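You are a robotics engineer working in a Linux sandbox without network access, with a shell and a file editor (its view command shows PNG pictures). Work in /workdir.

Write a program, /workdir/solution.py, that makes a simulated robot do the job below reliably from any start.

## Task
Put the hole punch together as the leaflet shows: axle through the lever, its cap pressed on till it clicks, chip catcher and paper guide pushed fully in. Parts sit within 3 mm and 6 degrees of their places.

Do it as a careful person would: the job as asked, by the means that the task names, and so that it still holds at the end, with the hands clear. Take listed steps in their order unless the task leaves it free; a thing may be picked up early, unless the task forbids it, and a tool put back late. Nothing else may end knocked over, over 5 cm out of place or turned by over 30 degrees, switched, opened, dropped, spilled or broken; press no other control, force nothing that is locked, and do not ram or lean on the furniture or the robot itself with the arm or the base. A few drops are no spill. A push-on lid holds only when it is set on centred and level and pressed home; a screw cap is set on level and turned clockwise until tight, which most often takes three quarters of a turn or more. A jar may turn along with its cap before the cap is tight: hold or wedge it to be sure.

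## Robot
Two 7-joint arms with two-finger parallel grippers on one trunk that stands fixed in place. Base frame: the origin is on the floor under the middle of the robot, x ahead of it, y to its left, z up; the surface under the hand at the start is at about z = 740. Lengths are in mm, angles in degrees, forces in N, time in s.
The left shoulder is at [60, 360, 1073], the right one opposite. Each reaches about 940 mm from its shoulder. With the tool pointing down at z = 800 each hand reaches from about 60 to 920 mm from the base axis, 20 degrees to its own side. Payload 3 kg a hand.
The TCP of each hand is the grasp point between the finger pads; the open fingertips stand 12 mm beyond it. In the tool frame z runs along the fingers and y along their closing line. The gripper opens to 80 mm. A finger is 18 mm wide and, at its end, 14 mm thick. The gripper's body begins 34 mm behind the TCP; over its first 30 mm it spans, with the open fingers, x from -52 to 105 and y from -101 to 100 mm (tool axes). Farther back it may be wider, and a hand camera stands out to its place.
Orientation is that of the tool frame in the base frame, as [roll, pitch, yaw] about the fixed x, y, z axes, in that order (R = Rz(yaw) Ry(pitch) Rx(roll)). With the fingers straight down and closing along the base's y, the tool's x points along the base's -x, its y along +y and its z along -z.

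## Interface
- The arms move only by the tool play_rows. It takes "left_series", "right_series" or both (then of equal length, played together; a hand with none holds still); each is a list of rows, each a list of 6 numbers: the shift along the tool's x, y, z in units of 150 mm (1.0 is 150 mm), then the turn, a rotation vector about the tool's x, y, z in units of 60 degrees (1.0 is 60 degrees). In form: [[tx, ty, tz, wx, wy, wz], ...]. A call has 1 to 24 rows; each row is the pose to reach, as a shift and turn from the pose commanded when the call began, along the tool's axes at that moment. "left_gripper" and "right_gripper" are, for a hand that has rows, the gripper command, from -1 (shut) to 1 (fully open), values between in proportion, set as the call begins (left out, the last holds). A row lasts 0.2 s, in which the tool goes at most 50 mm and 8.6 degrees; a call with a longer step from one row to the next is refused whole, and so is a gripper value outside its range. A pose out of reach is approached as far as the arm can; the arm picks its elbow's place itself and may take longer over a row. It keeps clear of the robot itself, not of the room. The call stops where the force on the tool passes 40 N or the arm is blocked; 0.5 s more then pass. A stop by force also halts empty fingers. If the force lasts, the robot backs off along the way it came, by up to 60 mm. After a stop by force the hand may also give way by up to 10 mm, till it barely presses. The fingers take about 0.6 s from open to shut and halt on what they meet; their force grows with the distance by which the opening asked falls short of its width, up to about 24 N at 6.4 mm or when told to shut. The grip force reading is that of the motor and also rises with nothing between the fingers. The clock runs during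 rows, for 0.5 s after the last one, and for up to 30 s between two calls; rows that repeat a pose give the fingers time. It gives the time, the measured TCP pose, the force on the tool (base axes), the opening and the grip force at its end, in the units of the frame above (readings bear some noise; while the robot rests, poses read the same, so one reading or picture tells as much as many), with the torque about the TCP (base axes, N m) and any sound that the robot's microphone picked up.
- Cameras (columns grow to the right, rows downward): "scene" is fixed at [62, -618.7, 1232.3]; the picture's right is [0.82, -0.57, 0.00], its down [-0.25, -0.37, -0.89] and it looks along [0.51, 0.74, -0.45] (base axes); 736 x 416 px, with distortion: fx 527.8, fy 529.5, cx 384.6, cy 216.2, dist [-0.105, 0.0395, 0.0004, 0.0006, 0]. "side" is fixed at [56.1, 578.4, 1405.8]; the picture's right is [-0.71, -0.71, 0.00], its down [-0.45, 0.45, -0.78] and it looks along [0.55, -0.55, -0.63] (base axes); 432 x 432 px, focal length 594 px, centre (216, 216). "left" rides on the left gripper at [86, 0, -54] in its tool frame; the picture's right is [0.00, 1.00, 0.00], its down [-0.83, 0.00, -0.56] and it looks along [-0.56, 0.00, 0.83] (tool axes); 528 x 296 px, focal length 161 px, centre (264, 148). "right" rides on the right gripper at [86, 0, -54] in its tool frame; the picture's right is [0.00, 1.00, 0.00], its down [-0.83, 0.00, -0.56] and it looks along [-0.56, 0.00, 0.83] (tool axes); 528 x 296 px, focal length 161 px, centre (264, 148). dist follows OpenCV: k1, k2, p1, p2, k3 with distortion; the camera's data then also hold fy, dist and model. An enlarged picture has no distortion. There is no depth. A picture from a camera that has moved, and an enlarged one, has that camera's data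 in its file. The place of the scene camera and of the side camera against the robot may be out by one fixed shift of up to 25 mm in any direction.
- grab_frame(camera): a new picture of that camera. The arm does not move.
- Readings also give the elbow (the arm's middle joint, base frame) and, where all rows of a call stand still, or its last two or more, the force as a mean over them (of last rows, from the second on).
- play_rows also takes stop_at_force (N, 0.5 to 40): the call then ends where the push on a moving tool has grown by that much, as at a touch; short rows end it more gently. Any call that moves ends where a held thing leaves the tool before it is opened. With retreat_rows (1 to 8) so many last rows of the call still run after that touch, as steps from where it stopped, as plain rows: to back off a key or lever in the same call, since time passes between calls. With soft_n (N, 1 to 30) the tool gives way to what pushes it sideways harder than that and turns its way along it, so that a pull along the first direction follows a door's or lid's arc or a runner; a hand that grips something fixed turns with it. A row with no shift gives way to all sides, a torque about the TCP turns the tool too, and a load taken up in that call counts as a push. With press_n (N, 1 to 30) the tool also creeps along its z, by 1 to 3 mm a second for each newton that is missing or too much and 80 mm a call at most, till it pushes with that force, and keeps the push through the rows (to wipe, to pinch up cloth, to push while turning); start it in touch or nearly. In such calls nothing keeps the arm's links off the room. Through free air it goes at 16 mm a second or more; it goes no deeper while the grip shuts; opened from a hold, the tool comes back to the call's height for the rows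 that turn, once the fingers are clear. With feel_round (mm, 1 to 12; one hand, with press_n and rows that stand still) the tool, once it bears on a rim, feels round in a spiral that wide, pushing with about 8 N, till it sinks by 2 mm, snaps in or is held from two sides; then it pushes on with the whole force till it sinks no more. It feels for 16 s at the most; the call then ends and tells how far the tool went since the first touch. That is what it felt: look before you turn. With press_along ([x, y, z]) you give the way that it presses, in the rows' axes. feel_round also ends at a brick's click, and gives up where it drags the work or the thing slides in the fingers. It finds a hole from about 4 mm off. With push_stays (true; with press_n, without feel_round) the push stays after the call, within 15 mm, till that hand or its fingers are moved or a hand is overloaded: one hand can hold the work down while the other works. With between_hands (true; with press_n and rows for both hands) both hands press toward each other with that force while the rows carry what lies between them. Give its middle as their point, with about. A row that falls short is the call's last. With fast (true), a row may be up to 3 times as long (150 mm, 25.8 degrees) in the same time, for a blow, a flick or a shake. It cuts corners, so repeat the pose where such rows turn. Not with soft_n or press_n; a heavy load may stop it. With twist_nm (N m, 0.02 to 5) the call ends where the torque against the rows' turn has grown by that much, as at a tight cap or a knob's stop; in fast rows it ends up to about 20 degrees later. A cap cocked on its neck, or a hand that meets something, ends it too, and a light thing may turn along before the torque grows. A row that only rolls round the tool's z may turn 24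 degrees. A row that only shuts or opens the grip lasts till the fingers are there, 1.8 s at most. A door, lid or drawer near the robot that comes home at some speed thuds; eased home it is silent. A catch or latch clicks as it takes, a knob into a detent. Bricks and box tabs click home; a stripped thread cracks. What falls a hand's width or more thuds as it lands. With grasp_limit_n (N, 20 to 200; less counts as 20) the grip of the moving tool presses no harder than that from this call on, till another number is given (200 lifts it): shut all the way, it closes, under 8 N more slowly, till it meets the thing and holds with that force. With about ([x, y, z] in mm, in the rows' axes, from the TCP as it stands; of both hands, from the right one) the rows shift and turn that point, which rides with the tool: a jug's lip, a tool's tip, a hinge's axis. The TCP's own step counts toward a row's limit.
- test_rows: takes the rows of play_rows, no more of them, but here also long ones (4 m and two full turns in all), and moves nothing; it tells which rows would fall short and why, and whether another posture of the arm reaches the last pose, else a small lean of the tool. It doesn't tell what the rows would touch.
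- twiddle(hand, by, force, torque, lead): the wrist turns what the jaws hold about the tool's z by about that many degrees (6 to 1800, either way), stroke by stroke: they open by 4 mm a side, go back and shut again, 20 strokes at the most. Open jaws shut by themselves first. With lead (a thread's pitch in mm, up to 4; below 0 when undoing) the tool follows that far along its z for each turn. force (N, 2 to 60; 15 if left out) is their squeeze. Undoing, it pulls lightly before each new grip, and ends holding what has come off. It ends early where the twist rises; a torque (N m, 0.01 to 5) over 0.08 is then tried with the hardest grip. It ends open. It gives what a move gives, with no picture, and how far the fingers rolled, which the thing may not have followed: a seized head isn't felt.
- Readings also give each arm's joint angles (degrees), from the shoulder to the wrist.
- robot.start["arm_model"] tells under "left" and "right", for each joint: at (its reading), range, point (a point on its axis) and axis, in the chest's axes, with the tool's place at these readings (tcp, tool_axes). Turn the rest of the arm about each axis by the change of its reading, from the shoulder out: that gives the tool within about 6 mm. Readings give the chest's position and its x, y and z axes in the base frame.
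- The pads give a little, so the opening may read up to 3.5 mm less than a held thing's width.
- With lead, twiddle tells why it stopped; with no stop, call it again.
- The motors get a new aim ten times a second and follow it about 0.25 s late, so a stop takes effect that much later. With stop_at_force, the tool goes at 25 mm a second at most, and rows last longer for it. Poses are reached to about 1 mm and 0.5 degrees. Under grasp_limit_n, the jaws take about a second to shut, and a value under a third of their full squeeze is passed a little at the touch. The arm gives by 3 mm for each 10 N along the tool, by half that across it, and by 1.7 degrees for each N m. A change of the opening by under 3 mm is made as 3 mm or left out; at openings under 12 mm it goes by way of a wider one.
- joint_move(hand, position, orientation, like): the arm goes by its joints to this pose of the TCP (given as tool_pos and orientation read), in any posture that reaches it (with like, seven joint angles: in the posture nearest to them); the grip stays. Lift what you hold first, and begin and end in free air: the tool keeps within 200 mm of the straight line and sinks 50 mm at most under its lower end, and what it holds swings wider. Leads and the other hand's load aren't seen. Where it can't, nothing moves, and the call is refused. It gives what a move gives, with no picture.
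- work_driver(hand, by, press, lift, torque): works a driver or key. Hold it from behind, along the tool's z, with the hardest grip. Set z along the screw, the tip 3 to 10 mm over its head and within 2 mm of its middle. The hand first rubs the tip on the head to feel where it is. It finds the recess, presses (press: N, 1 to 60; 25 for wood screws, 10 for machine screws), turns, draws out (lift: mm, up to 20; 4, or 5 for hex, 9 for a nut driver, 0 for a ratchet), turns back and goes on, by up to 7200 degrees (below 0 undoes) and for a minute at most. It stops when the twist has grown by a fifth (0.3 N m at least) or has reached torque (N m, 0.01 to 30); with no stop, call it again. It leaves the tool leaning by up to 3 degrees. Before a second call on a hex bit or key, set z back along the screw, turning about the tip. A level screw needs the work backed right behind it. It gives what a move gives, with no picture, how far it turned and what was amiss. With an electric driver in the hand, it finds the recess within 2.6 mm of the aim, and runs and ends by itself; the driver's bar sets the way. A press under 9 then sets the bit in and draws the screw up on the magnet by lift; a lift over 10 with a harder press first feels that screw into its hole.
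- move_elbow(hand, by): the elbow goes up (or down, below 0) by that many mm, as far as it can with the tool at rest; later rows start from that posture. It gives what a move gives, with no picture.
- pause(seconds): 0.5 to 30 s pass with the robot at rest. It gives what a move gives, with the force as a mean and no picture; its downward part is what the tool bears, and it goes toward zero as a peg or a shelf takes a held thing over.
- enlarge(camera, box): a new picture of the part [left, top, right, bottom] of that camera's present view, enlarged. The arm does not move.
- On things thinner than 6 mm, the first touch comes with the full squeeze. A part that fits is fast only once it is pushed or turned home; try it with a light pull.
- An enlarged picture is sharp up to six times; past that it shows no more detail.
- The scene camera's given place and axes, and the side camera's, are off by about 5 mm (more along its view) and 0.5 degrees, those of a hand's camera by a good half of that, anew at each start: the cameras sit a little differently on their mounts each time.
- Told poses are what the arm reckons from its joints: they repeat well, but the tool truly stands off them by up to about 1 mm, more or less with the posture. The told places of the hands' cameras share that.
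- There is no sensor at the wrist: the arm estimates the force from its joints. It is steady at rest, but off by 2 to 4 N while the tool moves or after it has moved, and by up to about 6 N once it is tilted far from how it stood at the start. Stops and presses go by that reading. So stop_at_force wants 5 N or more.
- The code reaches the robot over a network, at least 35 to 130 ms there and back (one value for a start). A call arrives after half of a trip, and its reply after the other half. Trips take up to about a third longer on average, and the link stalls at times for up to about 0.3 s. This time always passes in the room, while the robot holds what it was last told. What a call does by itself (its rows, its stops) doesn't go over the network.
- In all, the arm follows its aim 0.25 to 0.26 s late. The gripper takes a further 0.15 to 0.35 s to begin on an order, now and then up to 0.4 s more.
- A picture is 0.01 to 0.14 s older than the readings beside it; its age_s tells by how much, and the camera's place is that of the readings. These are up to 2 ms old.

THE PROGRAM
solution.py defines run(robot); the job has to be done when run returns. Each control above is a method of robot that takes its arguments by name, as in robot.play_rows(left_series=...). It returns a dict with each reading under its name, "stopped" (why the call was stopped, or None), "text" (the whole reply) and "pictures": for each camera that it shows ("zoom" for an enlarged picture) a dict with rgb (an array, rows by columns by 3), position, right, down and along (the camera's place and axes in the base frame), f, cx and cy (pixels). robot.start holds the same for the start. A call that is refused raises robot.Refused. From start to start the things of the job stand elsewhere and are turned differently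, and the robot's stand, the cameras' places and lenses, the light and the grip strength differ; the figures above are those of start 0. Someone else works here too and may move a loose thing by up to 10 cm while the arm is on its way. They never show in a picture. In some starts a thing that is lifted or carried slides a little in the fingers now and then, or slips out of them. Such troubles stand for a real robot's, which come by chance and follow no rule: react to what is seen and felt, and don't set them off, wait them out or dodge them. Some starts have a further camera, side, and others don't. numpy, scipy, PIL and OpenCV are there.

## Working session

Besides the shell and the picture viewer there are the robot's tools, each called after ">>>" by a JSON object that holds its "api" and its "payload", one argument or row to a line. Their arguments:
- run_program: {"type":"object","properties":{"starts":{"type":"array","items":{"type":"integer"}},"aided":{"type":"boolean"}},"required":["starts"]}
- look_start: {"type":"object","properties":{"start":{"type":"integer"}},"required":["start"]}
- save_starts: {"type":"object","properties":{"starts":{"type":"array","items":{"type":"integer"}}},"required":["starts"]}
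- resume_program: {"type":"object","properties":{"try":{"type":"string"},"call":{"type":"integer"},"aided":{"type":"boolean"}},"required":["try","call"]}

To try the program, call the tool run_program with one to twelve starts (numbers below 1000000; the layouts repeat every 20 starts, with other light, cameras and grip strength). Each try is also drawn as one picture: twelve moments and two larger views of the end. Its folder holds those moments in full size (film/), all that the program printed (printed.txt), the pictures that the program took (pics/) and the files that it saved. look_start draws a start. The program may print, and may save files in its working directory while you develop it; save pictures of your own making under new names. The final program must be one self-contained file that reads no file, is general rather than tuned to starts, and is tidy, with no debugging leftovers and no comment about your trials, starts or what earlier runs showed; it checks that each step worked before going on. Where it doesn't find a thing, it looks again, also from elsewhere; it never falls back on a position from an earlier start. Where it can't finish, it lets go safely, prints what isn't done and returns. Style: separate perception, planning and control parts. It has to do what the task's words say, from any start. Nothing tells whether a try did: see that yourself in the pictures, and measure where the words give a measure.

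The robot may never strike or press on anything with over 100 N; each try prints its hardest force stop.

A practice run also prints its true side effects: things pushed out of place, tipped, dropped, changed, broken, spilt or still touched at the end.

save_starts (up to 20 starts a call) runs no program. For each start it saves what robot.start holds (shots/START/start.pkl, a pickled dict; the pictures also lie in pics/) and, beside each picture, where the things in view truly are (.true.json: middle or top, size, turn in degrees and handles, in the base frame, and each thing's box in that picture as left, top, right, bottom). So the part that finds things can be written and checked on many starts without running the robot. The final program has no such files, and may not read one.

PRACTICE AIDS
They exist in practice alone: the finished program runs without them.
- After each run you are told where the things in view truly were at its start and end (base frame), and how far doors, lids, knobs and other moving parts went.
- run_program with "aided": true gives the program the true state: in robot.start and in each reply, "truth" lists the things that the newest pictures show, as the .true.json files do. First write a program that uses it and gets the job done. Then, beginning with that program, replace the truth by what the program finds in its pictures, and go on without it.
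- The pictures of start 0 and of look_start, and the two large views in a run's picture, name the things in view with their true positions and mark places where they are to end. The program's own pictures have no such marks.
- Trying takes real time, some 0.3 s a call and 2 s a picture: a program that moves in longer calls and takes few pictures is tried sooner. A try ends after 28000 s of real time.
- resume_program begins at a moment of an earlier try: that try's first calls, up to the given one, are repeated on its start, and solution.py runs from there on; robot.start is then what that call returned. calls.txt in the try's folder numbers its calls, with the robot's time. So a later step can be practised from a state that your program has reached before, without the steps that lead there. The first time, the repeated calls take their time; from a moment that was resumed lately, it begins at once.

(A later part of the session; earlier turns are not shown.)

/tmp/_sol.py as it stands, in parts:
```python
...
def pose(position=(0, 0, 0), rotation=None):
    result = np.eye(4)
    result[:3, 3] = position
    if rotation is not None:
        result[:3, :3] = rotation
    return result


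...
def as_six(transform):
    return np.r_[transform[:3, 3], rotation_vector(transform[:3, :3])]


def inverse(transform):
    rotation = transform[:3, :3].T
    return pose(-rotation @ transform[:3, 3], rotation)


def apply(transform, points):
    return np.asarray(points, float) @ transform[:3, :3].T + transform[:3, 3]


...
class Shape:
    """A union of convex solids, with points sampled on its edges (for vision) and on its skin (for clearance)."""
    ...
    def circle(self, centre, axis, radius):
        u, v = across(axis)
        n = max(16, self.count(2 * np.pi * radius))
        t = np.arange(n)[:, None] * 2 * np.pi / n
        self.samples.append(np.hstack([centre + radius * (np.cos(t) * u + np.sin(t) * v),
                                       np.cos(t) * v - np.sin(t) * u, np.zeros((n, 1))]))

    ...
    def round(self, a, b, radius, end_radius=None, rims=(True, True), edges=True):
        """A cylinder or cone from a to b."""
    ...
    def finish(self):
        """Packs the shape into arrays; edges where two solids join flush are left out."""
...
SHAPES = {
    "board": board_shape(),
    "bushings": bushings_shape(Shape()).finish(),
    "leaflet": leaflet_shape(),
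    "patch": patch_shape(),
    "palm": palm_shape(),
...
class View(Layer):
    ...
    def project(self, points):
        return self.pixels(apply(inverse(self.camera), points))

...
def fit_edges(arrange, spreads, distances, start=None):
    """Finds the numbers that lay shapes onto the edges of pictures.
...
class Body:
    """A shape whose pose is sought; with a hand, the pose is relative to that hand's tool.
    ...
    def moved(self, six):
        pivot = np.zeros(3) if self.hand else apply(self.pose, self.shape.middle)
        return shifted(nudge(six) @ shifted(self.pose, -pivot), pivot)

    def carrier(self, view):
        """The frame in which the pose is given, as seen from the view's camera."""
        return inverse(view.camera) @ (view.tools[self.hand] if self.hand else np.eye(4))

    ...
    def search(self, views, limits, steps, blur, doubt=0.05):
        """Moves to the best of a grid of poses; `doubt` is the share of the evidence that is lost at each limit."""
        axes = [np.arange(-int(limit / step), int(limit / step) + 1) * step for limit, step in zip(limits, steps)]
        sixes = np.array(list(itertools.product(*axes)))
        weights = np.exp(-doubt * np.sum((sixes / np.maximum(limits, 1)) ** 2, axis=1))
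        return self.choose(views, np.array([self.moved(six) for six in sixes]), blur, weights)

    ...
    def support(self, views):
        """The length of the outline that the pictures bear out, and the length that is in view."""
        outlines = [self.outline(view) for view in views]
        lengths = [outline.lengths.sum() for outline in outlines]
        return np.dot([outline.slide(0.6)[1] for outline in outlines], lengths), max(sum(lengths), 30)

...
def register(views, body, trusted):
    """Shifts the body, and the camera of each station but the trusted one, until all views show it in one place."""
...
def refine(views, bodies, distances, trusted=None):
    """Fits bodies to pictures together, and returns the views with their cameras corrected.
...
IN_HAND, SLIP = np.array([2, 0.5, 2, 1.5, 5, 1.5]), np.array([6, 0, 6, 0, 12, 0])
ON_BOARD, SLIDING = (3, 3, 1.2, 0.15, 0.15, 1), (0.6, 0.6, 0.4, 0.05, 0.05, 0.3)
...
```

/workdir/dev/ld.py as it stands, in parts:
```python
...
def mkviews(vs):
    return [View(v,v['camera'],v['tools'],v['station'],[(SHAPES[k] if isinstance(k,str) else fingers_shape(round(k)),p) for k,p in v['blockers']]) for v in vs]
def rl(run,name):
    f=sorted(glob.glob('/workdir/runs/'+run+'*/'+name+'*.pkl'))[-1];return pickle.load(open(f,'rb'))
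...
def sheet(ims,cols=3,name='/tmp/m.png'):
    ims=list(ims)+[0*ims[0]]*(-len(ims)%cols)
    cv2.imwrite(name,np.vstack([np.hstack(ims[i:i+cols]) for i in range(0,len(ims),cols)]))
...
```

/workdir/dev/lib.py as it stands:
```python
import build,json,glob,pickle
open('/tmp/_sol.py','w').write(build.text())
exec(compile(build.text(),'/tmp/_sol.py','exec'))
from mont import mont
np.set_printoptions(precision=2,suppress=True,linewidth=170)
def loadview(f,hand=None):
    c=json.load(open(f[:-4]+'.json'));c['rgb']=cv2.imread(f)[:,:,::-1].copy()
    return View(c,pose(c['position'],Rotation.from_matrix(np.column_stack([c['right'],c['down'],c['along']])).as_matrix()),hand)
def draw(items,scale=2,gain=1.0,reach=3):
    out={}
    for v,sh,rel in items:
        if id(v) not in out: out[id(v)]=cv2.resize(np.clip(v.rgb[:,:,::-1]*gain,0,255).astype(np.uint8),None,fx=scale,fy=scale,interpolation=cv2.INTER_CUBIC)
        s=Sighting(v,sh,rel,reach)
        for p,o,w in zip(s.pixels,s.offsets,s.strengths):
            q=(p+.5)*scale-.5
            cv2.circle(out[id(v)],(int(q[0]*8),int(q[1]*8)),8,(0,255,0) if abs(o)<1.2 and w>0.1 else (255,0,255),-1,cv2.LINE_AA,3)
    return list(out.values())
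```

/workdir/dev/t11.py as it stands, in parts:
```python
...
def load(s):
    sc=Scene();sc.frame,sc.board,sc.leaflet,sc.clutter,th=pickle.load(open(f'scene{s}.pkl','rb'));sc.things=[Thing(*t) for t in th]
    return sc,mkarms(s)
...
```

View /tmp/m.png

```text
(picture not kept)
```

```bash
cd /workdir/dev; cat src/22_scene.py src/24_search.py ld.py
```

```text
# ======================================================================================================================
# Perception: what is known of the scene
# ======================================================================================================================

KIT = {"lever": 1, "catcher": 1, "guide": 1, "axle": 1, "pin": 2, "cap": 1, "spring": 2}
KIT_ORDER = {kind: rank for rank, kind in enumerate(KIT)}
ROUND = ("spring", "pin", "axle", "cap")
SMALL = ("spring", "pin", "cap")
BALANCE = {"lever": 30, "catcher": 85, "guide": 85, "axle": 93, "pin": 35, "cap": 9, "spring": 10}
UPRIGHT = turn(Y, -90)
TABLE_HEIGHT = 740.0


class Thing:
    """A part of the kit; once it is fitted, it has a `seat` on the frame and is `short` of home by so much."""

    def __init__(self, kind, place):
        self.kind, self.pose, self.shape = kind, place, SHAPES[kind]
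        self.evidence = self.share = self.short = 0.0
        self.seat, self.clicked = None, False

    @property
    def middle(self):
        return apply(self.pose, self.shape.middle)

    def overlaps(self, other):
        return any(np.mean(a.shape.distance(apply(inverse(a.pose) @ b.pose, b.shape.skin())) < 2.5) > 0.3
                   for a, b in ((self, other), (other, self)))


def levelled(kind, place):
    """A round part's pose, spun about its axis so that its y is horizontal."""
    if kind not in ROUND:
        return place
    side, top = across(place[:3, 0])
    return pose(place[:3, 3], np.column_stack([place[:3, 0], side, top]))


def end_for_end(kind, place):
    return place @ pose(2 * SHAPES[kind].middle[0] * X) @ turn(Z, 180)


def flattened(place, height):
    """The pose of something that stands flat at a height."""
    return pose((*place[:2, 3], height)) @ turn(Z, np.degrees(np.arctan2(place[1, 0], place[0, 0])))


class Scene:
    """The board, the frame, the parts and the things that stand about them."""

    def __init__(self):
        self.board = self.frame = self.leaflet = None
        self.clutter = self.bumps = np.zeros((0, 3))
        self.things, self.mistakes = [], []

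    @property
    def table(self):
        return self.board[2, 3] - BOARD_THICKNESS

    def move_frame(self, place):
        self.frame = flattened(place, self.board[2, 3])
        for thing in self.things:
            if thing.seat is not None:
                thing.pose = self.frame @ thing.seat.before(thing.short)

    def loose(self, kind):
        return [thing for thing in self.things if thing.kind == kind and thing.seat is None]

    def fitted(self, kind):
        return [thing for thing in self.things if thing.kind == kind and thing.seat is not None]

    def free_seats(self, kind):
        return [seat for seat in SEATS[kind] if not any(thing.seat is seat for thing in self.things)]

    def dismiss(self, thing):
        """Forgets a part that is not there, and keeps it from being found again."""
        self.things.remove(thing)
        self.mistakes.append(thing)

    def forgive(self):
        """Forgets the finds that were dismissed and the places at which the fingers met something."""
        self.mistakes, self.bumps = [], self.bumps[:0]

    def solids(self, without=()):
        """Shapes and poses of what stands on the board."""
        parts = [(thing.shape, thing.pose) for thing in self.things if thing not in without]
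        return [(SHAPES["frame"], self.frame)] + parts + [(SHAPES["bushings"], self.board)]

    def surroundings(self):
        return [(SHAPES["board"], self.board)] + [(SHAPES["leaflet"], self.leaflet)] * (self.leaflet is not None)

    def has_room_for(self, thing):
        """Whether a loose part at its pose would be outside the frame and the larger parts."""
        skin = apply(thing.pose, thing.shape.skin())
        small = [other for other in self.things if other is thing or KIT_ORDER[other.kind] > KIT_ORDER[thing.kind]]
        return all(np.mean(shape.distance(apply(inverse(place), skin)) < -1.5) < 0.15
                   for shape, place in self.solids(small)[:-1])

    def ground(self, points, inset=0.0):
        """The height of the table, board or frame under each point."""
        heights = [SHAPES[kind].heights(apply(inverse(place), points), inset) + place[2, 3]
                   for kind, place in (("board", self.board), ("frame", self.frame))]
        return np.maximum(np.max(heights, axis=0), self.table)

    def settle(self, kind, place, tipping=24):
        """The pose in which a part comes to rest if it is let down from this one and may tip by so much."""
        balance = pose(BALANCE[kind] * X)
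        poses = [place @ balance @ turn(Y, pitch) @ inverse(balance) for pitch in np.arange(-tipping, tipping + 1, 2.0)]
        points = np.array([apply(p, np.vstack([SHAPES[kind].corners, SHAPES[kind].skin(7.0)])) for p in poses])
        hover = (points[..., 2] - self.ground(points.reshape(-1, 3), 1.5).reshape(len(poses), -1)).min(axis=1)
        return shifted(poses[hover.argmax()], -hover.max() * Z)

    def snap(self, kind, place):
        """A small part's pose, put right where it is nearly upright or nearly at rest on the ground."""
        if kind not in SMALL:
            return place
        middle, upright = SHAPES[kind].middle, abs(place[2, 0]) > 0.95
        if upright:
            place = pose(apply(place, middle)) @ turn(Y, -90 * np.sign(place[2, 0])) @ pose(-middle)
        settled = self.settle(kind, levelled(kind, place), 0 if upright else 6)
        return settled if np.linalg.norm(apply(settled, middle) - apply(place, middle)) < 3.5 else place


# ======================================================================================================================
# Perception: finding things
# ======================================================================================================================

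TINTS = {"lever": "red", "pin": "gold", "cap": "black", "spring": "steel", "axle": "grey", "catcher": "grey", "guide": "grey"}
RADII = {"spring": 6, "cap": 5, "pin": 14}
RESTS = {"axle": pose((104.5, -102, 18.3)) @ turn(Z, -90), "cap": pose((-21, -263, 13.9)) @ turn(Z, 90)}


class TopView:
    """A view laid out flat on a horizontal plane, with x along its columns and y along its rows."""

    def __init__(self, view, low, high, level, cell=1.0):
        self.view, self.level, self.cell = view, level, cell
        x, y = np.meshgrid(np.arange(low[0], high[0], cell), np.arange(low[1], high[1], cell))
        self.points = np.dstack([x, y, np.full(x.shape, level)])
        self.pixels = view.project(self.points)
        self.valid = view.holds(self.pixels, 6)
        self.wanted = np.ones(x.shape, bool)
        self.rgb = sample(view.smooth, self.pixels)

    def mask(self, name):
        return (tint(name, self.rgb / self.view.grey) & self.valid).astype(np.float32)

    def cover(self, solids, border=2):
        """Takes the cells that these solids hide out of the search."""
        hidden = np.zeros(self.valid.shape, np.uint8)
        for shape, place in solids:
            for rings in shape.rings:
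                corners, eye = apply(place, np.vstack(rings)), self.view.camera[:3, 3]
                flat = eye + (corners - eye) * (eye[2] - self.level) / np.maximum(eye[2] - corners[:, 2:], 10)
                cells = (flat - self.points[0, 0])[:, :2] / self.cell
                cv2.fillConvexPoly(hidden, cv2.convexHull(cells.astype(np.int32)), 1)
        self.valid = self.valid & ~cv2.dilate(hidden, np.ones((2 * border + 1,) * 2)).astype(bool)

    def peaks(self, scores, count, apart):
        """The cells with the highest scores, each well away from the better ones."""
        scores = np.where(self.valid & self.wanted, scores, 0).astype(np.float32)
        for _ in range(count):
            cell = np.unravel_index(scores.argmax(), scores.shape)
            if scores[cell] <= 0:
                return
            yield cell
            cv2.circle(scores, cell[::-1], apart, 0, -1)

    def match(self, shape, colour, count):
        """The places of its middle, and the headings, at which a level shape's outline and colour fit best."""
        eye = shape.middle + 5000 * Z
        points = shape.edge_points(eye)
        seen = (np.abs(shape.tangents[:, 2]) < 0.5) & ~shape.hides(points, eye)
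        spots = (points[seen] - shape.middle) @ (1, 1j, 0) / 2
        doubled = -(shape.tangents[seen, :2] @ (1, 1j)) ** 2
        field = edge_field(sample((self.view.matte if shape.shiny else self.view).smooth, self.pixels)) * self.valid * cv2.dilate(self.mask(colour), np.ones((5, 5)))
        field = cv2.GaussianBlur(np.dstack([field.real, field.imag]), (0, 0), 1.3)[::2, ::2]
        half, headings, scores = int(shape.extent / 2) + 2, np.arange(0, 360, 4), []
        for spin in np.exp(1j * np.radians(headings)):
            kernel = np.zeros((2 * half + 1,) * 2, np.complex64)
            cells = np.round(spots * spin)
            kernel[cells.imag.astype(int) + half, cells.real.astype(int) + half] = doubled * spin ** 2
            scores.append(cv2.filter2D(field[..., 0], -1, kernel.real, borderType=cv2.BORDER_CONSTANT)
                          + cv2.filter2D(field[..., 1], -1, kernel.imag, borderType=cv2.BORDER_CONSTANT))
        best = np.kron(np.max(scores, axis=0), np.ones((2, 2)))[:self.valid.shape[0], :self.valid.shape[1]]
        return [(self.points[i, j], headings[np.argmax([s[i // 2, j // 2] for s in scores])])
                for i, j in self.peaks(best, count, 40)]

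    def centroid(self, weights, spot, radius):
        weights = weights * (np.linalg.norm(self.points - spot, axis=2) < radius)
        return np.tensordot(weights, self.points) / weights.sum() if weights.any() else spot

    def blobs(self, weights, size, count, least):
        """The middles of the strongest blobs."""
        density = cv2.GaussianBlur((weights * self.valid).astype(np.float32), (0, 0), size / 4)
        return [self.points[cell] for cell in self.peaks(density - least, count, int(size))]


def postures_of(kind):
    """The rotations in which a small round part may rest."""
    lying = [turn(Z, heading) for heading in range(0, 180 if kind == "spring" else 360, 10 if kind == "pin" else 15)]
    return lying + [UPRIGHT] + [inverse(UPRIGHT)] * (kind != "spring")


def guesses(kind, top):
    """Rough places of a kind of part: where its middle is seen, and the rotations worth trying there."""
    mask = top.mask(TINTS[kind])
    if kind == "pin":
        spots = [top.centroid(mask, spot, radius) for spot in top.blobs(mask, 30, 2, 0.15) for radius in (42, 22)]
    elif kind == "cap":
        spots = top.blobs(mask - 1.5 * cv2.blur(mask, (45, 45)), 22, 2, 0.2)
    elif kind == "spring":
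        shade = top.rgb.mean(axis=2) / top.view.grey.mean()
        spots = top.blobs(np.minimum(np.abs(cv2.GaussianBlur(shade, (0, 0), 2.0) - shade), 0.25) * mask, 20, 4, 0.025)
    else:
        return [(spot, [turn(Z, heading + more) for more in (-1.5, 0, 1.5, 178.5, 180, 181.5)])
                for spot, heading in top.match(SHAPES[kind], TINTS[kind], 2)]
    return [(spot, postures_of(kind)) for spot in spots]


def rest_along(scene, kind, eye, spot, rotation, tipping):
    """The resting pose of a part whose middle lies on the ray from the eye through the spot."""
    shape, middle = SHAPES[kind], spot
    for _ in range(2):
        place = pose(middle) @ rotation @ pose(-shape.middle)
        if kind == "pin" and rotation[2, 0] > 0.9:
            place = shifted(place, (scene.board[2, 3] - place[2, 3]) * Z)
        else:
            place = scene.settle(kind, place, tipping)
        settled = apply(place, shape.middle)
        middle = eye + (spot - eye) * (settled[2] - eye[2]) / (spot[2] - eye[2])
    return shifted(place, middle - settled)


def slide_onto(view, kind, place, radius):
    """Moves a pose across the view to where the picture bears it out best; also returns the evidence."""
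    outline = Outline(view, SHAPES[kind], inverse(view.camera) @ place)
    evidence, _, shift = outline.slide(radius, TINTS.get(kind))
    return shifted(place, view.camera[:3, :2] @ shift / outline.scale), evidence


def appraise(views, kind, place):
    """A part at this pose, with the evidence for it in the views and the share of its outline that they bear out."""
    outlines = [Outline(view, SHAPES[kind], inverse(view.camera) @ place) for view in views]
    evidence, shares = np.array([outline.slide(1.0, TINTS.get(kind))[:2] for outline in outlines]).T
    lengths = [outline.lengths.sum() for outline in outlines]
    thing = Thing(kind, levelled(kind, place))
    thing.evidence, thing.share = evidence.sum(), shares @ lengths / max(sum(lengths), 30)
    return thing


def identify(scene, kind, views, spot, rotations, radius):
    """The best fit of a resting part round a spot of the first view."""
    view, shape, eye = views[0], SHAPES[kind], views[0].camera[:3, 3]
    tries = []
    for rotation, tipping in itertools.product(rotations, (24,) if kind in SMALL else (24, 0)):
        place, evidence = slide_onto(view, kind, rest_along(scene, kind, eye, spot, rotation, tipping), radius)
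        tries.append((place, rotation, evidence + sum(slide_onto(other, kind, place, 3)[1] for other in views[1:])))
    found = []
    for (place, rotation, _), tipping in itertools.product(sorted(tries, key=lambda item: -item[2])[:3], (24, 0)):
        place = rest_along(scene, kind, eye, apply(place, shape.middle), rotation, tipping)
        body = Body(shape, slide_onto(view, kind, place, 4)[0], (3, 3, 0.7, 2, 2, 6))
        found.append(appraise(refine(views, [body], (3, 2, 1.5, 1, 0.7), view.station), kind, body.pose))
    return max(found, key=lambda thing: thing.evidence)


def right_way_round(views, place, expected):
    """The cap's pose or that pose end for end, going by where its dark hole is seen, or else by the expected pose."""
    rings = np.multiply.outer((2.5, 6.8), [(0, np.cos(t), np.sin(t)) for t in np.arange(16) * np.pi / 8])

    def evidence(option):
        total = 0.02 * option[:3, 0] @ expected[:3, 0]
        for view in views:
            pixels = view.project(apply(slide_onto(view, "cap", option, 2.5)[0], rings))
            inner, outer = np.log(sample(view.smooth.mean(axis=2), pixels) + 2)
            eye = view.camera[:3, 3]
            facing = option[:3, 0] @ unit(option[:3, 3] - eye)
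            if facing > 0.25 and not hidden(option[None, :3, 3], eye, view.blockers, SHAPES["cap"])[0]:
                total += facing * np.clip(np.percentile(outer, 25) - np.median(inner) - 0.45, -0.45, 0.6)
        return total

    return max(place, end_for_end("cap", place), key=evidence)


def recognise(scene, thing, views):
    """The best fit of a part in close views: near the pose that it is thought to have, or at rest in another."""
    kind, views = thing.kind, sorted(views, key=lambda view: view.camera[2, 2])
    body = Body(thing.shape, thing.pose, (3, 3, 2, 3, 3, 4))
    body.search(views, (4.5, 4.5, 3, 0, 0, 3), np.full(6, 1.5), 1.5)
    tracked = appraise(refine(views, [body], (3, 2, 1.5, 1, 0.7), views[0].station), kind, body.pose)
    rotations = postures_of(kind) if kind in SMALL else [flattened(shifted(thing.pose, -thing.pose[:3, 3]), 0) @ turn(Z, more) for more in (0, 180)]
    best = max(tracked, identify(scene, kind, views, thing.middle, rotations, 8), key=lambda found: found.evidence)
    if kind == "cap":
        best.pose = right_way_round(views, best.pose, thing.pose)
    return best


def top_view(scene, view, low, high, level):
    """A top view in which what is known to stand on the table is left out of the search."""
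    top = TopView(view, low, high, level)
    on_frame = int(level > scene.frame[2, 3] + 20)
    top.cover(scene.solids()[on_frame:-1] + scene.surroundings()[1:])
    return top


def find_parts(scene, views):
    """Replaces the scene's loose parts by those that the views show best."""
    scene.things = [thing for thing in scene.things if thing.seat is not None]
    for view in views:
        view.blockers = list(view.blockers) + scene.solids()
    tops = []
    for view in views:
        eye, middle = view.camera[:3, 3], scene.board[:3, 3]
        top = top_view(scene, view, (middle[0] - 390, eye[1] - 330), (middle[0] + 200, eye[1] + 330), middle[2] + 6)
        top.wanted = (top.points[..., 1] - middle[1]) * np.sign(eye[1] - middle[1]) > -25
        tops.append(top)
    for kind in KIT:
        add_parts(scene, kind, tops)
        for top in tops:
            top.cover([(thing.shape, thing.pose) for thing in scene.loose(kind)])


def add_parts(scene, kind, tops, least_share=CHANCE):
    """Looks for a kind of part in top views, and keeps as many of the best finds as the kit has."""
    wanted, found = KIT[kind] - len(scene.fitted(kind)), scene.loose(kind)
    for top in tops * (wanted > 0):
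        found += [identify(scene, kind, [top.view], spot, rotations, RADII.get(kind, 18)) for spot, rotations in guesses(kind, top)]
        if kind in RESTS:
            place, _ = slide_onto(top.view, kind, scene.board @ RESTS[kind], 4)
            found.append(appraise([top.view], kind, place))
            found[-1].evidence *= 1.5
    scene.things = [thing for thing in scene.things if thing not in found]
    for thing in sorted(found, key=lambda thing: -thing.evidence):
        others = [other for other in scene.things + scene.mistakes if other.kind == kind]
        plausible = thing.share > least_share and not any(map(thing.overlaps, others)) and scene.has_room_for(thing)
        if plausible and len(scene.loose(kind)) < wanted:
            scene.things.append(thing)


def hiding_places(scene, last_seen):
    """Spots to search when a part is not seen from above: on and round the frame, then all over the table."""
    near = apply(scene.frame, [(110, 25, 0), (110, -25, 0), (-25, 10, 21), (-25, -10, 21), (20, 95, 0), (20, -95, 0)])
    far = apply(scene.board, [(x, y, 0) for x in (-110, 70, -290) for y in (0, -180, 180, -360, 360)])
    return [spot for spots in (near, far) for spot in sorted(spots, key=lambda spot: np.linalg.norm(spot - last_seen))]


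def blue_spot(views, height):
    """Roughly where the frame is, going by its colour."""
    spots = []
    for view in views:
        eye = view.camera[:3, 3]
        top = TopView(view, eye[:2] - (350, 600), eye[:2] + 600, height + 35, 5.0)
        spots += [(cv2.GaussianBlur(top.mask("blue"), (0, 0), 10), top)]
    density, top = max(spots, key=lambda item: item[0].max())
    cell = np.unravel_index(density.argmax(), density.shape)
    return top.points[cell] - 35 * Z if density[cell] > 0.2 else None


def find_frame(scene, views, spot):
    """The frame's pose: where it was last seen, or round a rough place with any heading; None if it is at neither."""
    def closer(place, bonus):
        body, seen = Body(SHAPES["frame"], place, (5, 5, 0.5, 0.1, 0.1, 3)), [copy.copy(view) for view in views]
        for view in seen:
            view.blockers = view.blockers + [(thing.shape, place @ thing.seat.pose) for thing in scene.things if thing.seat]
        body.search(seen, (6, 6, 0, 0, 0, 4), (1.5, 1.5, 1, 1, 1, 1), 1.5)
        return body.share(refine(seen, [body], (3, 2, 1.5, 1))) + bonus, body.pose

    fits = [(0.22, None)] + ([] if scene.frame is None else [closer(scene.frame, 0.1)])
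    if spot is not None:
        bodies = [Body(SHAPES["frame"], pose(spot) @ turn(Z, yaw), None) for yaw in range(-180, 180, 12)]
        best = max(bodies, key=lambda body: body.search(views, (45, 45, 0, 0, 0, 4), (5, 5, 1, 1, 1, 4), 4))
        fits.append(closer(best.pose, 0))
    return max(fits, key=lambda fit: fit[0])[1]


def find_board(views, frame):
    """The pose of the board on which the frame stands."""
    body = Body(SHAPES["board"], flattened(frame, frame[2, 3]), (3, 3, 0.05, 0.02, 0.02, 1))
    body.search(views, (70, 70, 0, 0, 0, 6), (5, 5, 1, 1, 1, 1.5), 4)
    refine(views, [body], (6, 4, 2, 1.5))
    return flattened(body.pose, frame[2, 3])


def ring_contrast(view, inner, outer, places):
    """For each pose, how much brighter the picture is at the inner points than at the outer ones."""
    brightness, total = cv2.GaussianBlur(np.log(view.smooth.mean(axis=2) + 10), (0, 0), 0.8), 0
    pixels = [view.project(np.einsum("nij,mj->nmi", places[:, :3, :3], ring) + places[:, None, :3, 3]) for ring in (inner, outer)]
    step = sample(brightness, pixels[0]) - sample(brightness, pixels[1])
    return (np.clip(step, -0.3, 0.3) * view.holds(pixels[0]) * view.holds(pixels[1])).sum(axis=1)


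def find_leaflet(scene, views):
    """The pose of the bright card behind the board, if there is one."""
    shape = SHAPES["leaflet"]
    inward = np.cross(shape.tangents, shape.planes[0, 4, :3])
    inward *= np.sign(np.sum(inward * (shape.points.mean(axis=0) - shape.points), axis=1))[:, None]
    place = scene.board @ pose((220, 0, -BOARD_THICKNESS))
    for width, steps in ((10, (8, 12, 3)), (3, (1.5, 2, 0.5))):
        grid = itertools.product(np.arange(-11, 12) * steps[0], np.arange(-12, 13) * steps[1], np.arange(-5, 6) * steps[2])
        places = np.array([place @ pose((x, y, 0)) @ turn(Z, yaw) for x, y, yaw in grid])
        contrast = sum(ring_contrast(view, shape.points + width * inward, shape.points - width * inward, places) for view in views)
        place = places[contrast.argmax()]
    return place if contrast.max() > 5 else None


def find_clutter(scene, views):
    """Points on the heap of cloth beside the board, taken to rise steeply from its rim."""
    points = [np.zeros((0, 3))]
    for view in views:
        eye = view.camera[:3, 3]
        top = TopView(view, eye[:2] - (350, 500), eye[:2] + 500, scene.table, 5.0)
        heap = cv2.morphologyEx(top.mask("teal").astype(np.uint8), cv2.MORPH_CLOSE, np.ones((3, 3)))
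        inside = cv2.distanceTransform(cv2.morphologyEx(heap, cv2.MORPH_OPEN, np.ones((5, 5))), cv2.DIST_L2, 3) * top.cell
        chosen = (inside > 0) & (np.sign(top.points[..., 1] - scene.board[1, 3]) == np.sign(eye[1] - scene.board[1, 3]))
        points.append(top.points[chosen] + np.outer(np.minimum(1.5 * inside[chosen], 150), Z))
    return np.vstack(points)
from lib import *
def mkscene(t):
    sc=Scene();sc.frame,sc.board,sc.leaflet,sc.clutter,th=t
    for k,p,s in th:
        x=Thing(k,p);sc.things.append(x)
        if s: x.seat=min(SEATS[k],key=lambda q:np.linalg.norm((sc.frame@q.pose)[:3,3]-p[:3,3]))
    return sc
def mkviews(vs):
    return [View(v,v['camera'],v['tools'],v['station'],[(SHAPES[k] if isinstance(k,str) else fingers_shape(round(k)),p) for k,p in v['blockers']]) for v in vs]
def rl(run,name):
    f=sorted(glob.glob('/workdir/runs/'+run+'*/'+name+'*.pkl'))[-1];return pickle.load(open(f,'rb'))
def show(views,bodies,name='/tmp/m.png',cols=3):
    ims=[]
    for v in views:
        im=np.clip(v.rgb[:,:,::-1]*min(2.0,120/v.rgb.mean()),0,255).astype(np.uint8).copy()
        for b in bodies:
            s=Sighting(v,b.shape,b.carrier(v)@b.pose,0.3)
            for p,o,w in zip(s.pixels,s.offsets,s.strengths):
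                cv2.circle(im,(int(p[0]*8),int(p[1]*8)),7,(0,255,0) if abs(o)<1.3 and w>0.1 else (255,0,255),-1,cv2.LINE_AA,3)
        ims.append(cv2.resize(im,(528,296))[::-1,::-1])
    return ims
def sheet(ims,cols=3,name='/tmp/m.png'):
    ims=list(ims)+[0*ims[0]]*(-len(ims)%cols)
    cv2.imwrite(name,np.vstack([np.hstack(ims[i:i+cols]) for i in range(0,len(ims),cols)]))
def pic(run,n):
    f=glob.glob('/workdir/runs/%s*/pics/%03d_*.png'%(run,n))[0];c=json.load(open(f[:-4]+'.json'));c['rgb']=cv2.imread(f)[:,:,::-1].copy();return c
def told(c): return pose(c['position'],Rotation.from_matrix(np.column_stack([c['right'],c['down'],c['along']])).as_matrix())
```

```bash
cd /workdir/dev; export OMP_NUM_THREADS=1 OPENBLAS_NUM_THREADS=1; cat > t37.py <<'E'
from ld import *
ims=[]
for run,name,i in [('023_start120','v382',0),('023_start119','v423',0),('023_start120','v674',1),('023_start120','v159',0),('023_start119','v197',0),('023_start116','v212',0)]:
    d=rl(run,name);v=mkviews(d['views'])[i]
    if 'load' in d:
        p=v.project(apply(v.tools[d['hand']]@d['load'],(SHAPES[d['part']].corners[:,0].max()-5)*X))
    else: p=np.array([528-380,296-160.])
    im=np.clip(v.rgb[:,:,::-1]*min(2.0,120/v.rgb.mean()),0,255).astype(np.uint8)
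    ims.append(cv2.resize(cv2.getRectSubPix(im,(150,150),tuple(map(float,p))),(500,500),interpolation=cv2.INTER_CUBIC)[::-1,::-1])
sheet(ims)
E
python3 t37.py; cat src/10_shapes.py | sed -n 1,110p
```

```text
# ======================================================================================================================
# Shapes
# ======================================================================================================================

class Shape:
    """A union of convex solids, with points sampled on its edges (for vision) and on its skin (for clearance)."""

    FACETS = 12

    def __init__(self, spacing=2.5, shiny=False, detail=4.0, trust=1.0):
        """The real thing's edges are like the shape's down to `detail` pixels a mm, and count in fits with `trust`."""
        self.spacing, self.shiny, self.detail, self.trust = spacing, shiny, detail, trust
        self.solids, self.rings, self.samples, self.creases, self.stripes = [], [], [], [], []

    def count(self, length, spacing=None):
        return max(2, int(length / (spacing or self.spacing) + 0.637))

    def line(self, a, b, radii=(0, 0)):
        """A straight edge; with radii, one side of the outline of a round body about that line."""
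        a, b = np.array(a, float), np.array(b, float)
        n = self.count(np.linalg.norm(b - a))
        t = (np.arange(n)[:, None] + 0.5) / n
        self.samples.append(np.hstack([a + t * (b - a), np.tile(unit(b - a), (n, 1)),
                                       radii[0] + t * (radii[1] - radii[0])]))

    def outline(self, corners):
        for a, b in zip(corners, np.roll(corners, 1, axis=0)):
            self.line(a, b)

    def circle(self, centre, axis, radius):
        u, v = across(axis)
        n = max(16, self.count(2 * np.pi * radius))
        t = np.arange(n)[:, None] * 2 * np.pi / n
        self.samples.append(np.hstack([centre + radius * (np.cos(t) * u + np.sin(t) * v),
                                       np.cos(t) * v - np.sin(t) * u, np.zeros((n, 1))]))

    def stripe(self, centre, axis, radius):
        """A circle that stands for a texture of edges, whose exact places are not known."""
        self.circle(centre, axis, radius)
        self.stripes.append(self.samples.pop())

    def loft(self, near, far, edges=True):
        """The convex solid between two polygons with equally many corners."""
        near, far = np.array(near, float), np.array(far, float)
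        near_next, far_next = np.roll(near, 1, axis=0), np.roll(far, 1, axis=0)
        normals = np.vstack([np.cross(far_next - near, far - near_next),
                             np.cross(near[1] - near[0], near[2] - near[1]), np.cross(far[1] - far[0], far[2] - far[1])])
        anchors = np.vstack([near, near[0], far[0]])
        middle = (near.mean(axis=0) + far.mean(axis=0)) / 2
        normals = unit(normals) * np.sign(np.sum(normals * (anchors - middle), axis=1))[:, None]
        planes = np.column_stack([normals, -np.sum(normals * anchors, axis=1)])
        self.solids.append(planes[np.arange(self.FACETS + 2) % len(planes)])
        self.rings.append((near, far))
        if edges:
            first = len(self.samples)
            self.outline(near)
            self.outline(far)
            for a, b in zip(near, far):
                self.line(a, b)
            self.creases += self.samples[first:]
            del self.samples[first:]

    def box(self, x, y, z, edges=True):
        rings = [[(x[0], y[0], h), (x[1], y[0], h), (x[1], y[1], h), (x[0], y[1], h)] for h in z]
        self.loft(*rings, edges)

    def round(self, a, b, radius, end_radius=None, rims=(True, True), edges=True):
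        """A cylinder or cone from a to b."""
        a, b = np.array(a, float), np.array(b, float)
        radii = np.array([radius, end_radius or radius])
        u, v = across(b - a)
        t = np.arange(self.FACETS)[:, None] * 2 * np.pi / self.FACETS
        ring = np.cos(t) * u + np.sin(t) * v
        self.loft(a + radii[0] * ring, b + radii[1] * ring, edges=False)
        if edges:
            self.line(a, b, radii)
            self.line(a, b, -radii)
            for centre, r, wanted in zip((a, b), radii, rims):
                if wanted:
                    self.circle(centre, b - a, r)

    def finish(self):
        """Packs the shape into arrays; edges where two solids join flush are left out."""
        self.planes = np.array(self.solids).reshape(-1, self.FACETS + 2, 4)
        samples = [np.zeros((0, 7))] + self.samples
        if self.creases:
            creases = np.vstack(self.creases)
            u = unit(np.cross(creases[:, 3:6], (0.31, 0.17, 0.93)))
            v = np.cross(creases[:, 3:6], u)
            turns = np.arange(24) * np.pi / 12
            inside = sum(self.distance(creases[:, :3] + 0.4 * (np.cos(t) * u + np.sin(t) * v)) < 1e-3 for t in turns)
            samples.append(creases[(inside != 12) & (inside < 24)])
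        self.sharp = sum(map(len, samples))
        samples = np.vstack(samples + self.stripes)
        self.points, self.tangents, self.radii = samples[:, :3], samples[:, 3:6], samples[:, 6]
        if self.rings:
            self.corners = np.vstack([np.vstack(ring) for ring in self.rings])
            self.middle = (self.corners.min(axis=0) + self.corners.max(axis=0)) / 2
            self.extent = np.linalg.norm(self.corners - self.middle, axis=1).max()
        return self

    def distance(self, points):
        """A lower bound of each point's distance from the shape, below zero inside it."""
        return (self.planes[..., :3] @ points.T + self.planes[..., 3:]).max(axis=1).min(axis=0)

    def heights(self, points, inset):
        """The height of the upright solids that each point lies over by more than the inset."""
        tops = np.array([max(near[:, 2].max(), far[:, 2].max()) for near, far in self.rings])
        walls = np.abs(self.planes[..., 2:3]) < 0.1
```

View /tmp/m.png

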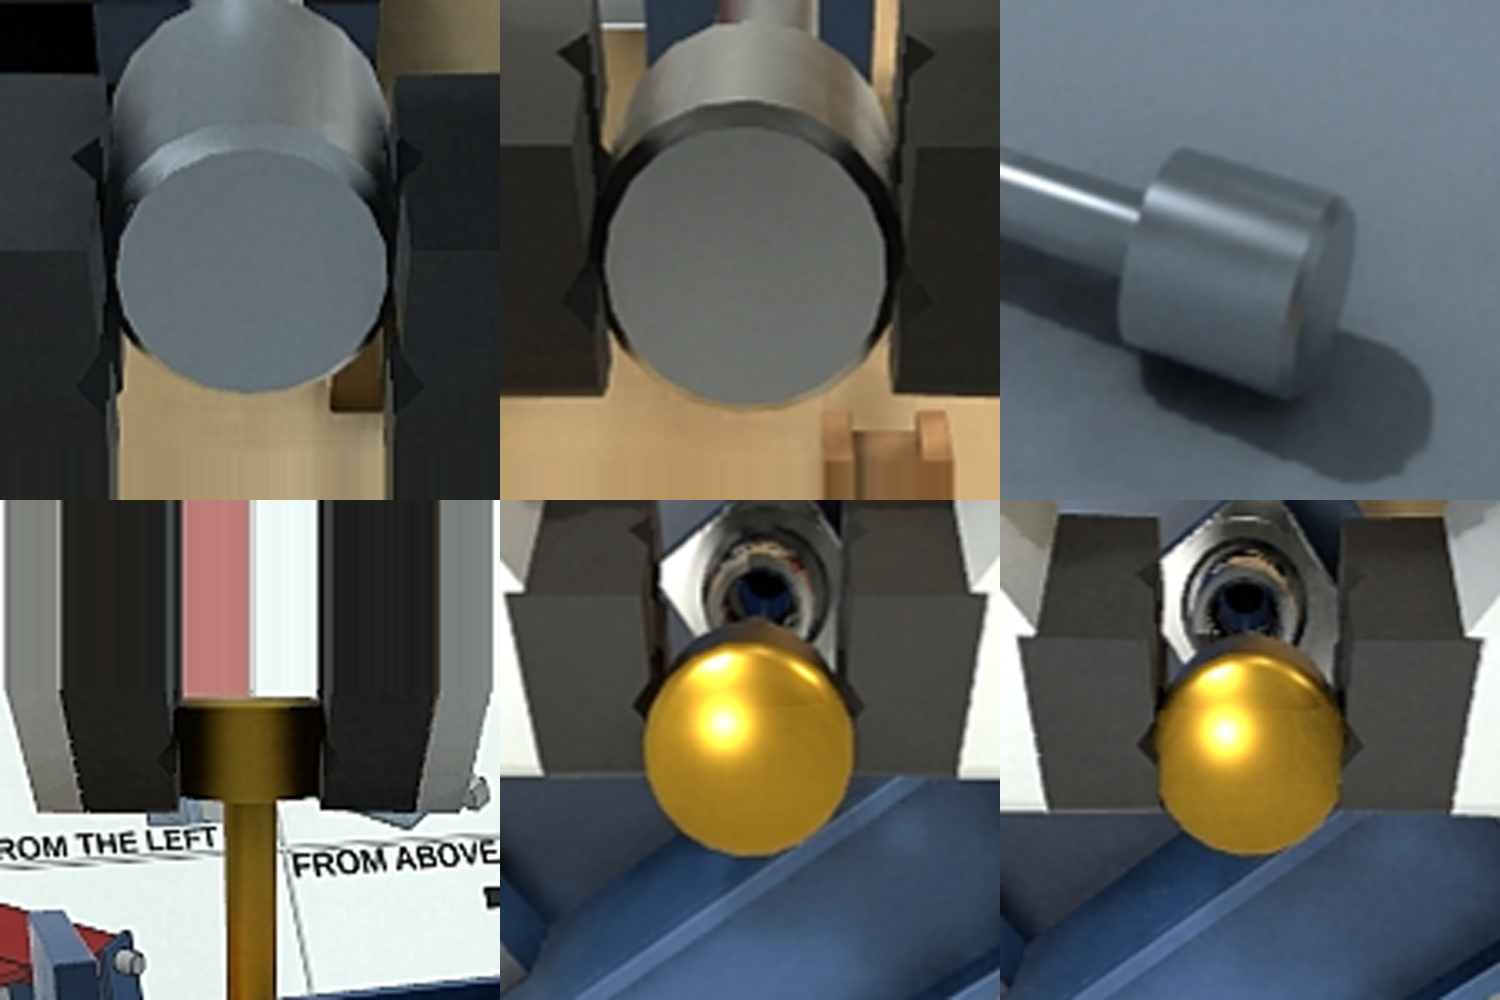

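```bash
cd /workdir/dev; export OMP_NUM_THREADS=1 OPENBLAS_NUM_THREADS=1; cat > t38.py <<'E'
from ld import *
import sys
kind=sys.argv[1]
def rod(radius,length,hr,hl,ch,spacing,tip=2.7,tr=1.3):
    s=Shape(spacing,shiny=True)
    base=dict(axle=[4,147.3,8.95,14.3,1],pin=[2.95,48,7.85,9.8,.7])[kind]
    cnt=iter(COUNTS) if COUNTS else None
    if cnt: s.count=lambda *a: next(cnt)
    else:
        f=s.count
        def g(*a):
            r=f(*a); REC.append(r); return r
        s.count=g
    s.round((0,0,0),(tip,0,0),tr,radius,rims=(True,False))
    s.round((tip,0,0),(length-hl,0,0),radius,rims=(False,True))
    s.round((length-hl,0,0),(length-ch,0,0),hr)
    s.round((length-ch,0,0),(length,0,0),hr,hr-ch,edges=False); s.circle((length,0,0),X,hr-ch)
    del s.count
    return s.finish()
COUNTS=None;REC=[]
base=np.array(dict(axle=[4,147.3,8.95,14.3,1],pin=[2.95,48,7.85,9.8,.7])[kind]);sp=dict(axle=2,pin=1.5)[kind]
S0=rod(*base,sp);COUNTS=list(REC)
for f in sorted(glob.glob('/workdir/runs/02[1-3]*/v*_measure.pkl')):
    d=pickle.load(open(f,'rb'))
    if d['part']!=kind or d['again']: continue
    views=mkviews(d['views'])
    for v in views: v.blockers=[(S0 if s is SHAPES[kind] else s,p) for s,p in v.blockers]
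    fr=Body(SHAPES['frame'],d['scene'][0],ON_BOARD);fr.search(views,(14,14,0,0,0,4.5),np.full(6,1.5),1.5,.05)
    views=refine(register(views,fr,d['trusted']),[fr],(3,2,1.2),d['trusted'])
    b=Body(S0,d['load'],IN_HAND*.4,d['hand']);b.search(views,SLIP*.4,(1.2,1,1.2,1,80/150,1),1.2)
    views=refine(views,[fr,b],(2,1.5,1,.7,.5),d['trusted'])
    s0=b.support(views)
    for v in views: v.blockers=[(s,p) for s,p in v.blockers if s is not S0]
    def arrange(n):
        sh=rod(*(base+n[6:]),sp); return [(v,sh,b.carrier(v)@b.moved(n[:6])) for v in views]
    n=fit_edges(arrange,[1,.3,1,.3,.5,.3,.3,1,.3,.5,.5],(1,.7,.5,.4))
    print(f[14:33],'%.2f %.0f'%(s0[0]/s0[1],s0[0]),'dload',as_six(b.pose@inverse(d['load'])).round(1),'dims',(base+n[6:]).round(2),flush=True)
E
(timeout 500 python3 t38.py axle > /tmp/a.txt &  timeout 500 python3 t38.py pin > /tmp/b.txt; wait); cat /tmp/a.txt /tmp/b.txt
```

```text
022_start100/v371_m 0.34 412 dload [ 3.  -0.  -1.9  0.  -0.   0.3] dims [  3.88 147.07   8.97  14.65   0.89]
022_start102/v360_m 0.37 517 dload [ 1.1  0.  -1.3  0.1 -0.  -0.2] dims [  3.79 147.26   8.9   14.54   0.67]
023_start116/v355_m 0.38 360 dload [ 2.6 -0.  -1.3  0.  -0.   0. ] dims [  3.92 147.6    8.98  14.59   0.99]
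023_start119/v423_m 0.31 346 dload [ 2.8  0.1 -2.8  0.2  0.   1.2] dims [  4.   147.09   9.    14.42   1.  ]
023_start120/v382_m 0.37 460 dload [ 0.6 -0.  -1.7 -0.   0.7 -0.7] dims [  3.81 146.96   8.93  14.61   1.  ]
023_start120/v411_m 0.37 465 dload [-1.6  0.   0.9  0.  -1.8  0.1] dims [  3.84 147.15   8.9   14.5    1.  ]
023_start120/v438_m 0.17 192 dload [-0.5  0.1 -0.1 -0.   9.2 -0. ] dims [  3.96 147.46   8.84  14.2    0.95]
023_start122/v359_m 0.34 443 dload [-0.   0.1 -1.1  0.1 -0.3 -0.3] dims [  3.87 146.93   8.98  14.72   0.63]Traceback (most recent call last):
  File "/workdir/dev/t38.py", line 25, in <module>
    if d['part']!=kind or d['again']: continue
                          ~^^^^^^^^^
KeyError: 'again'
```

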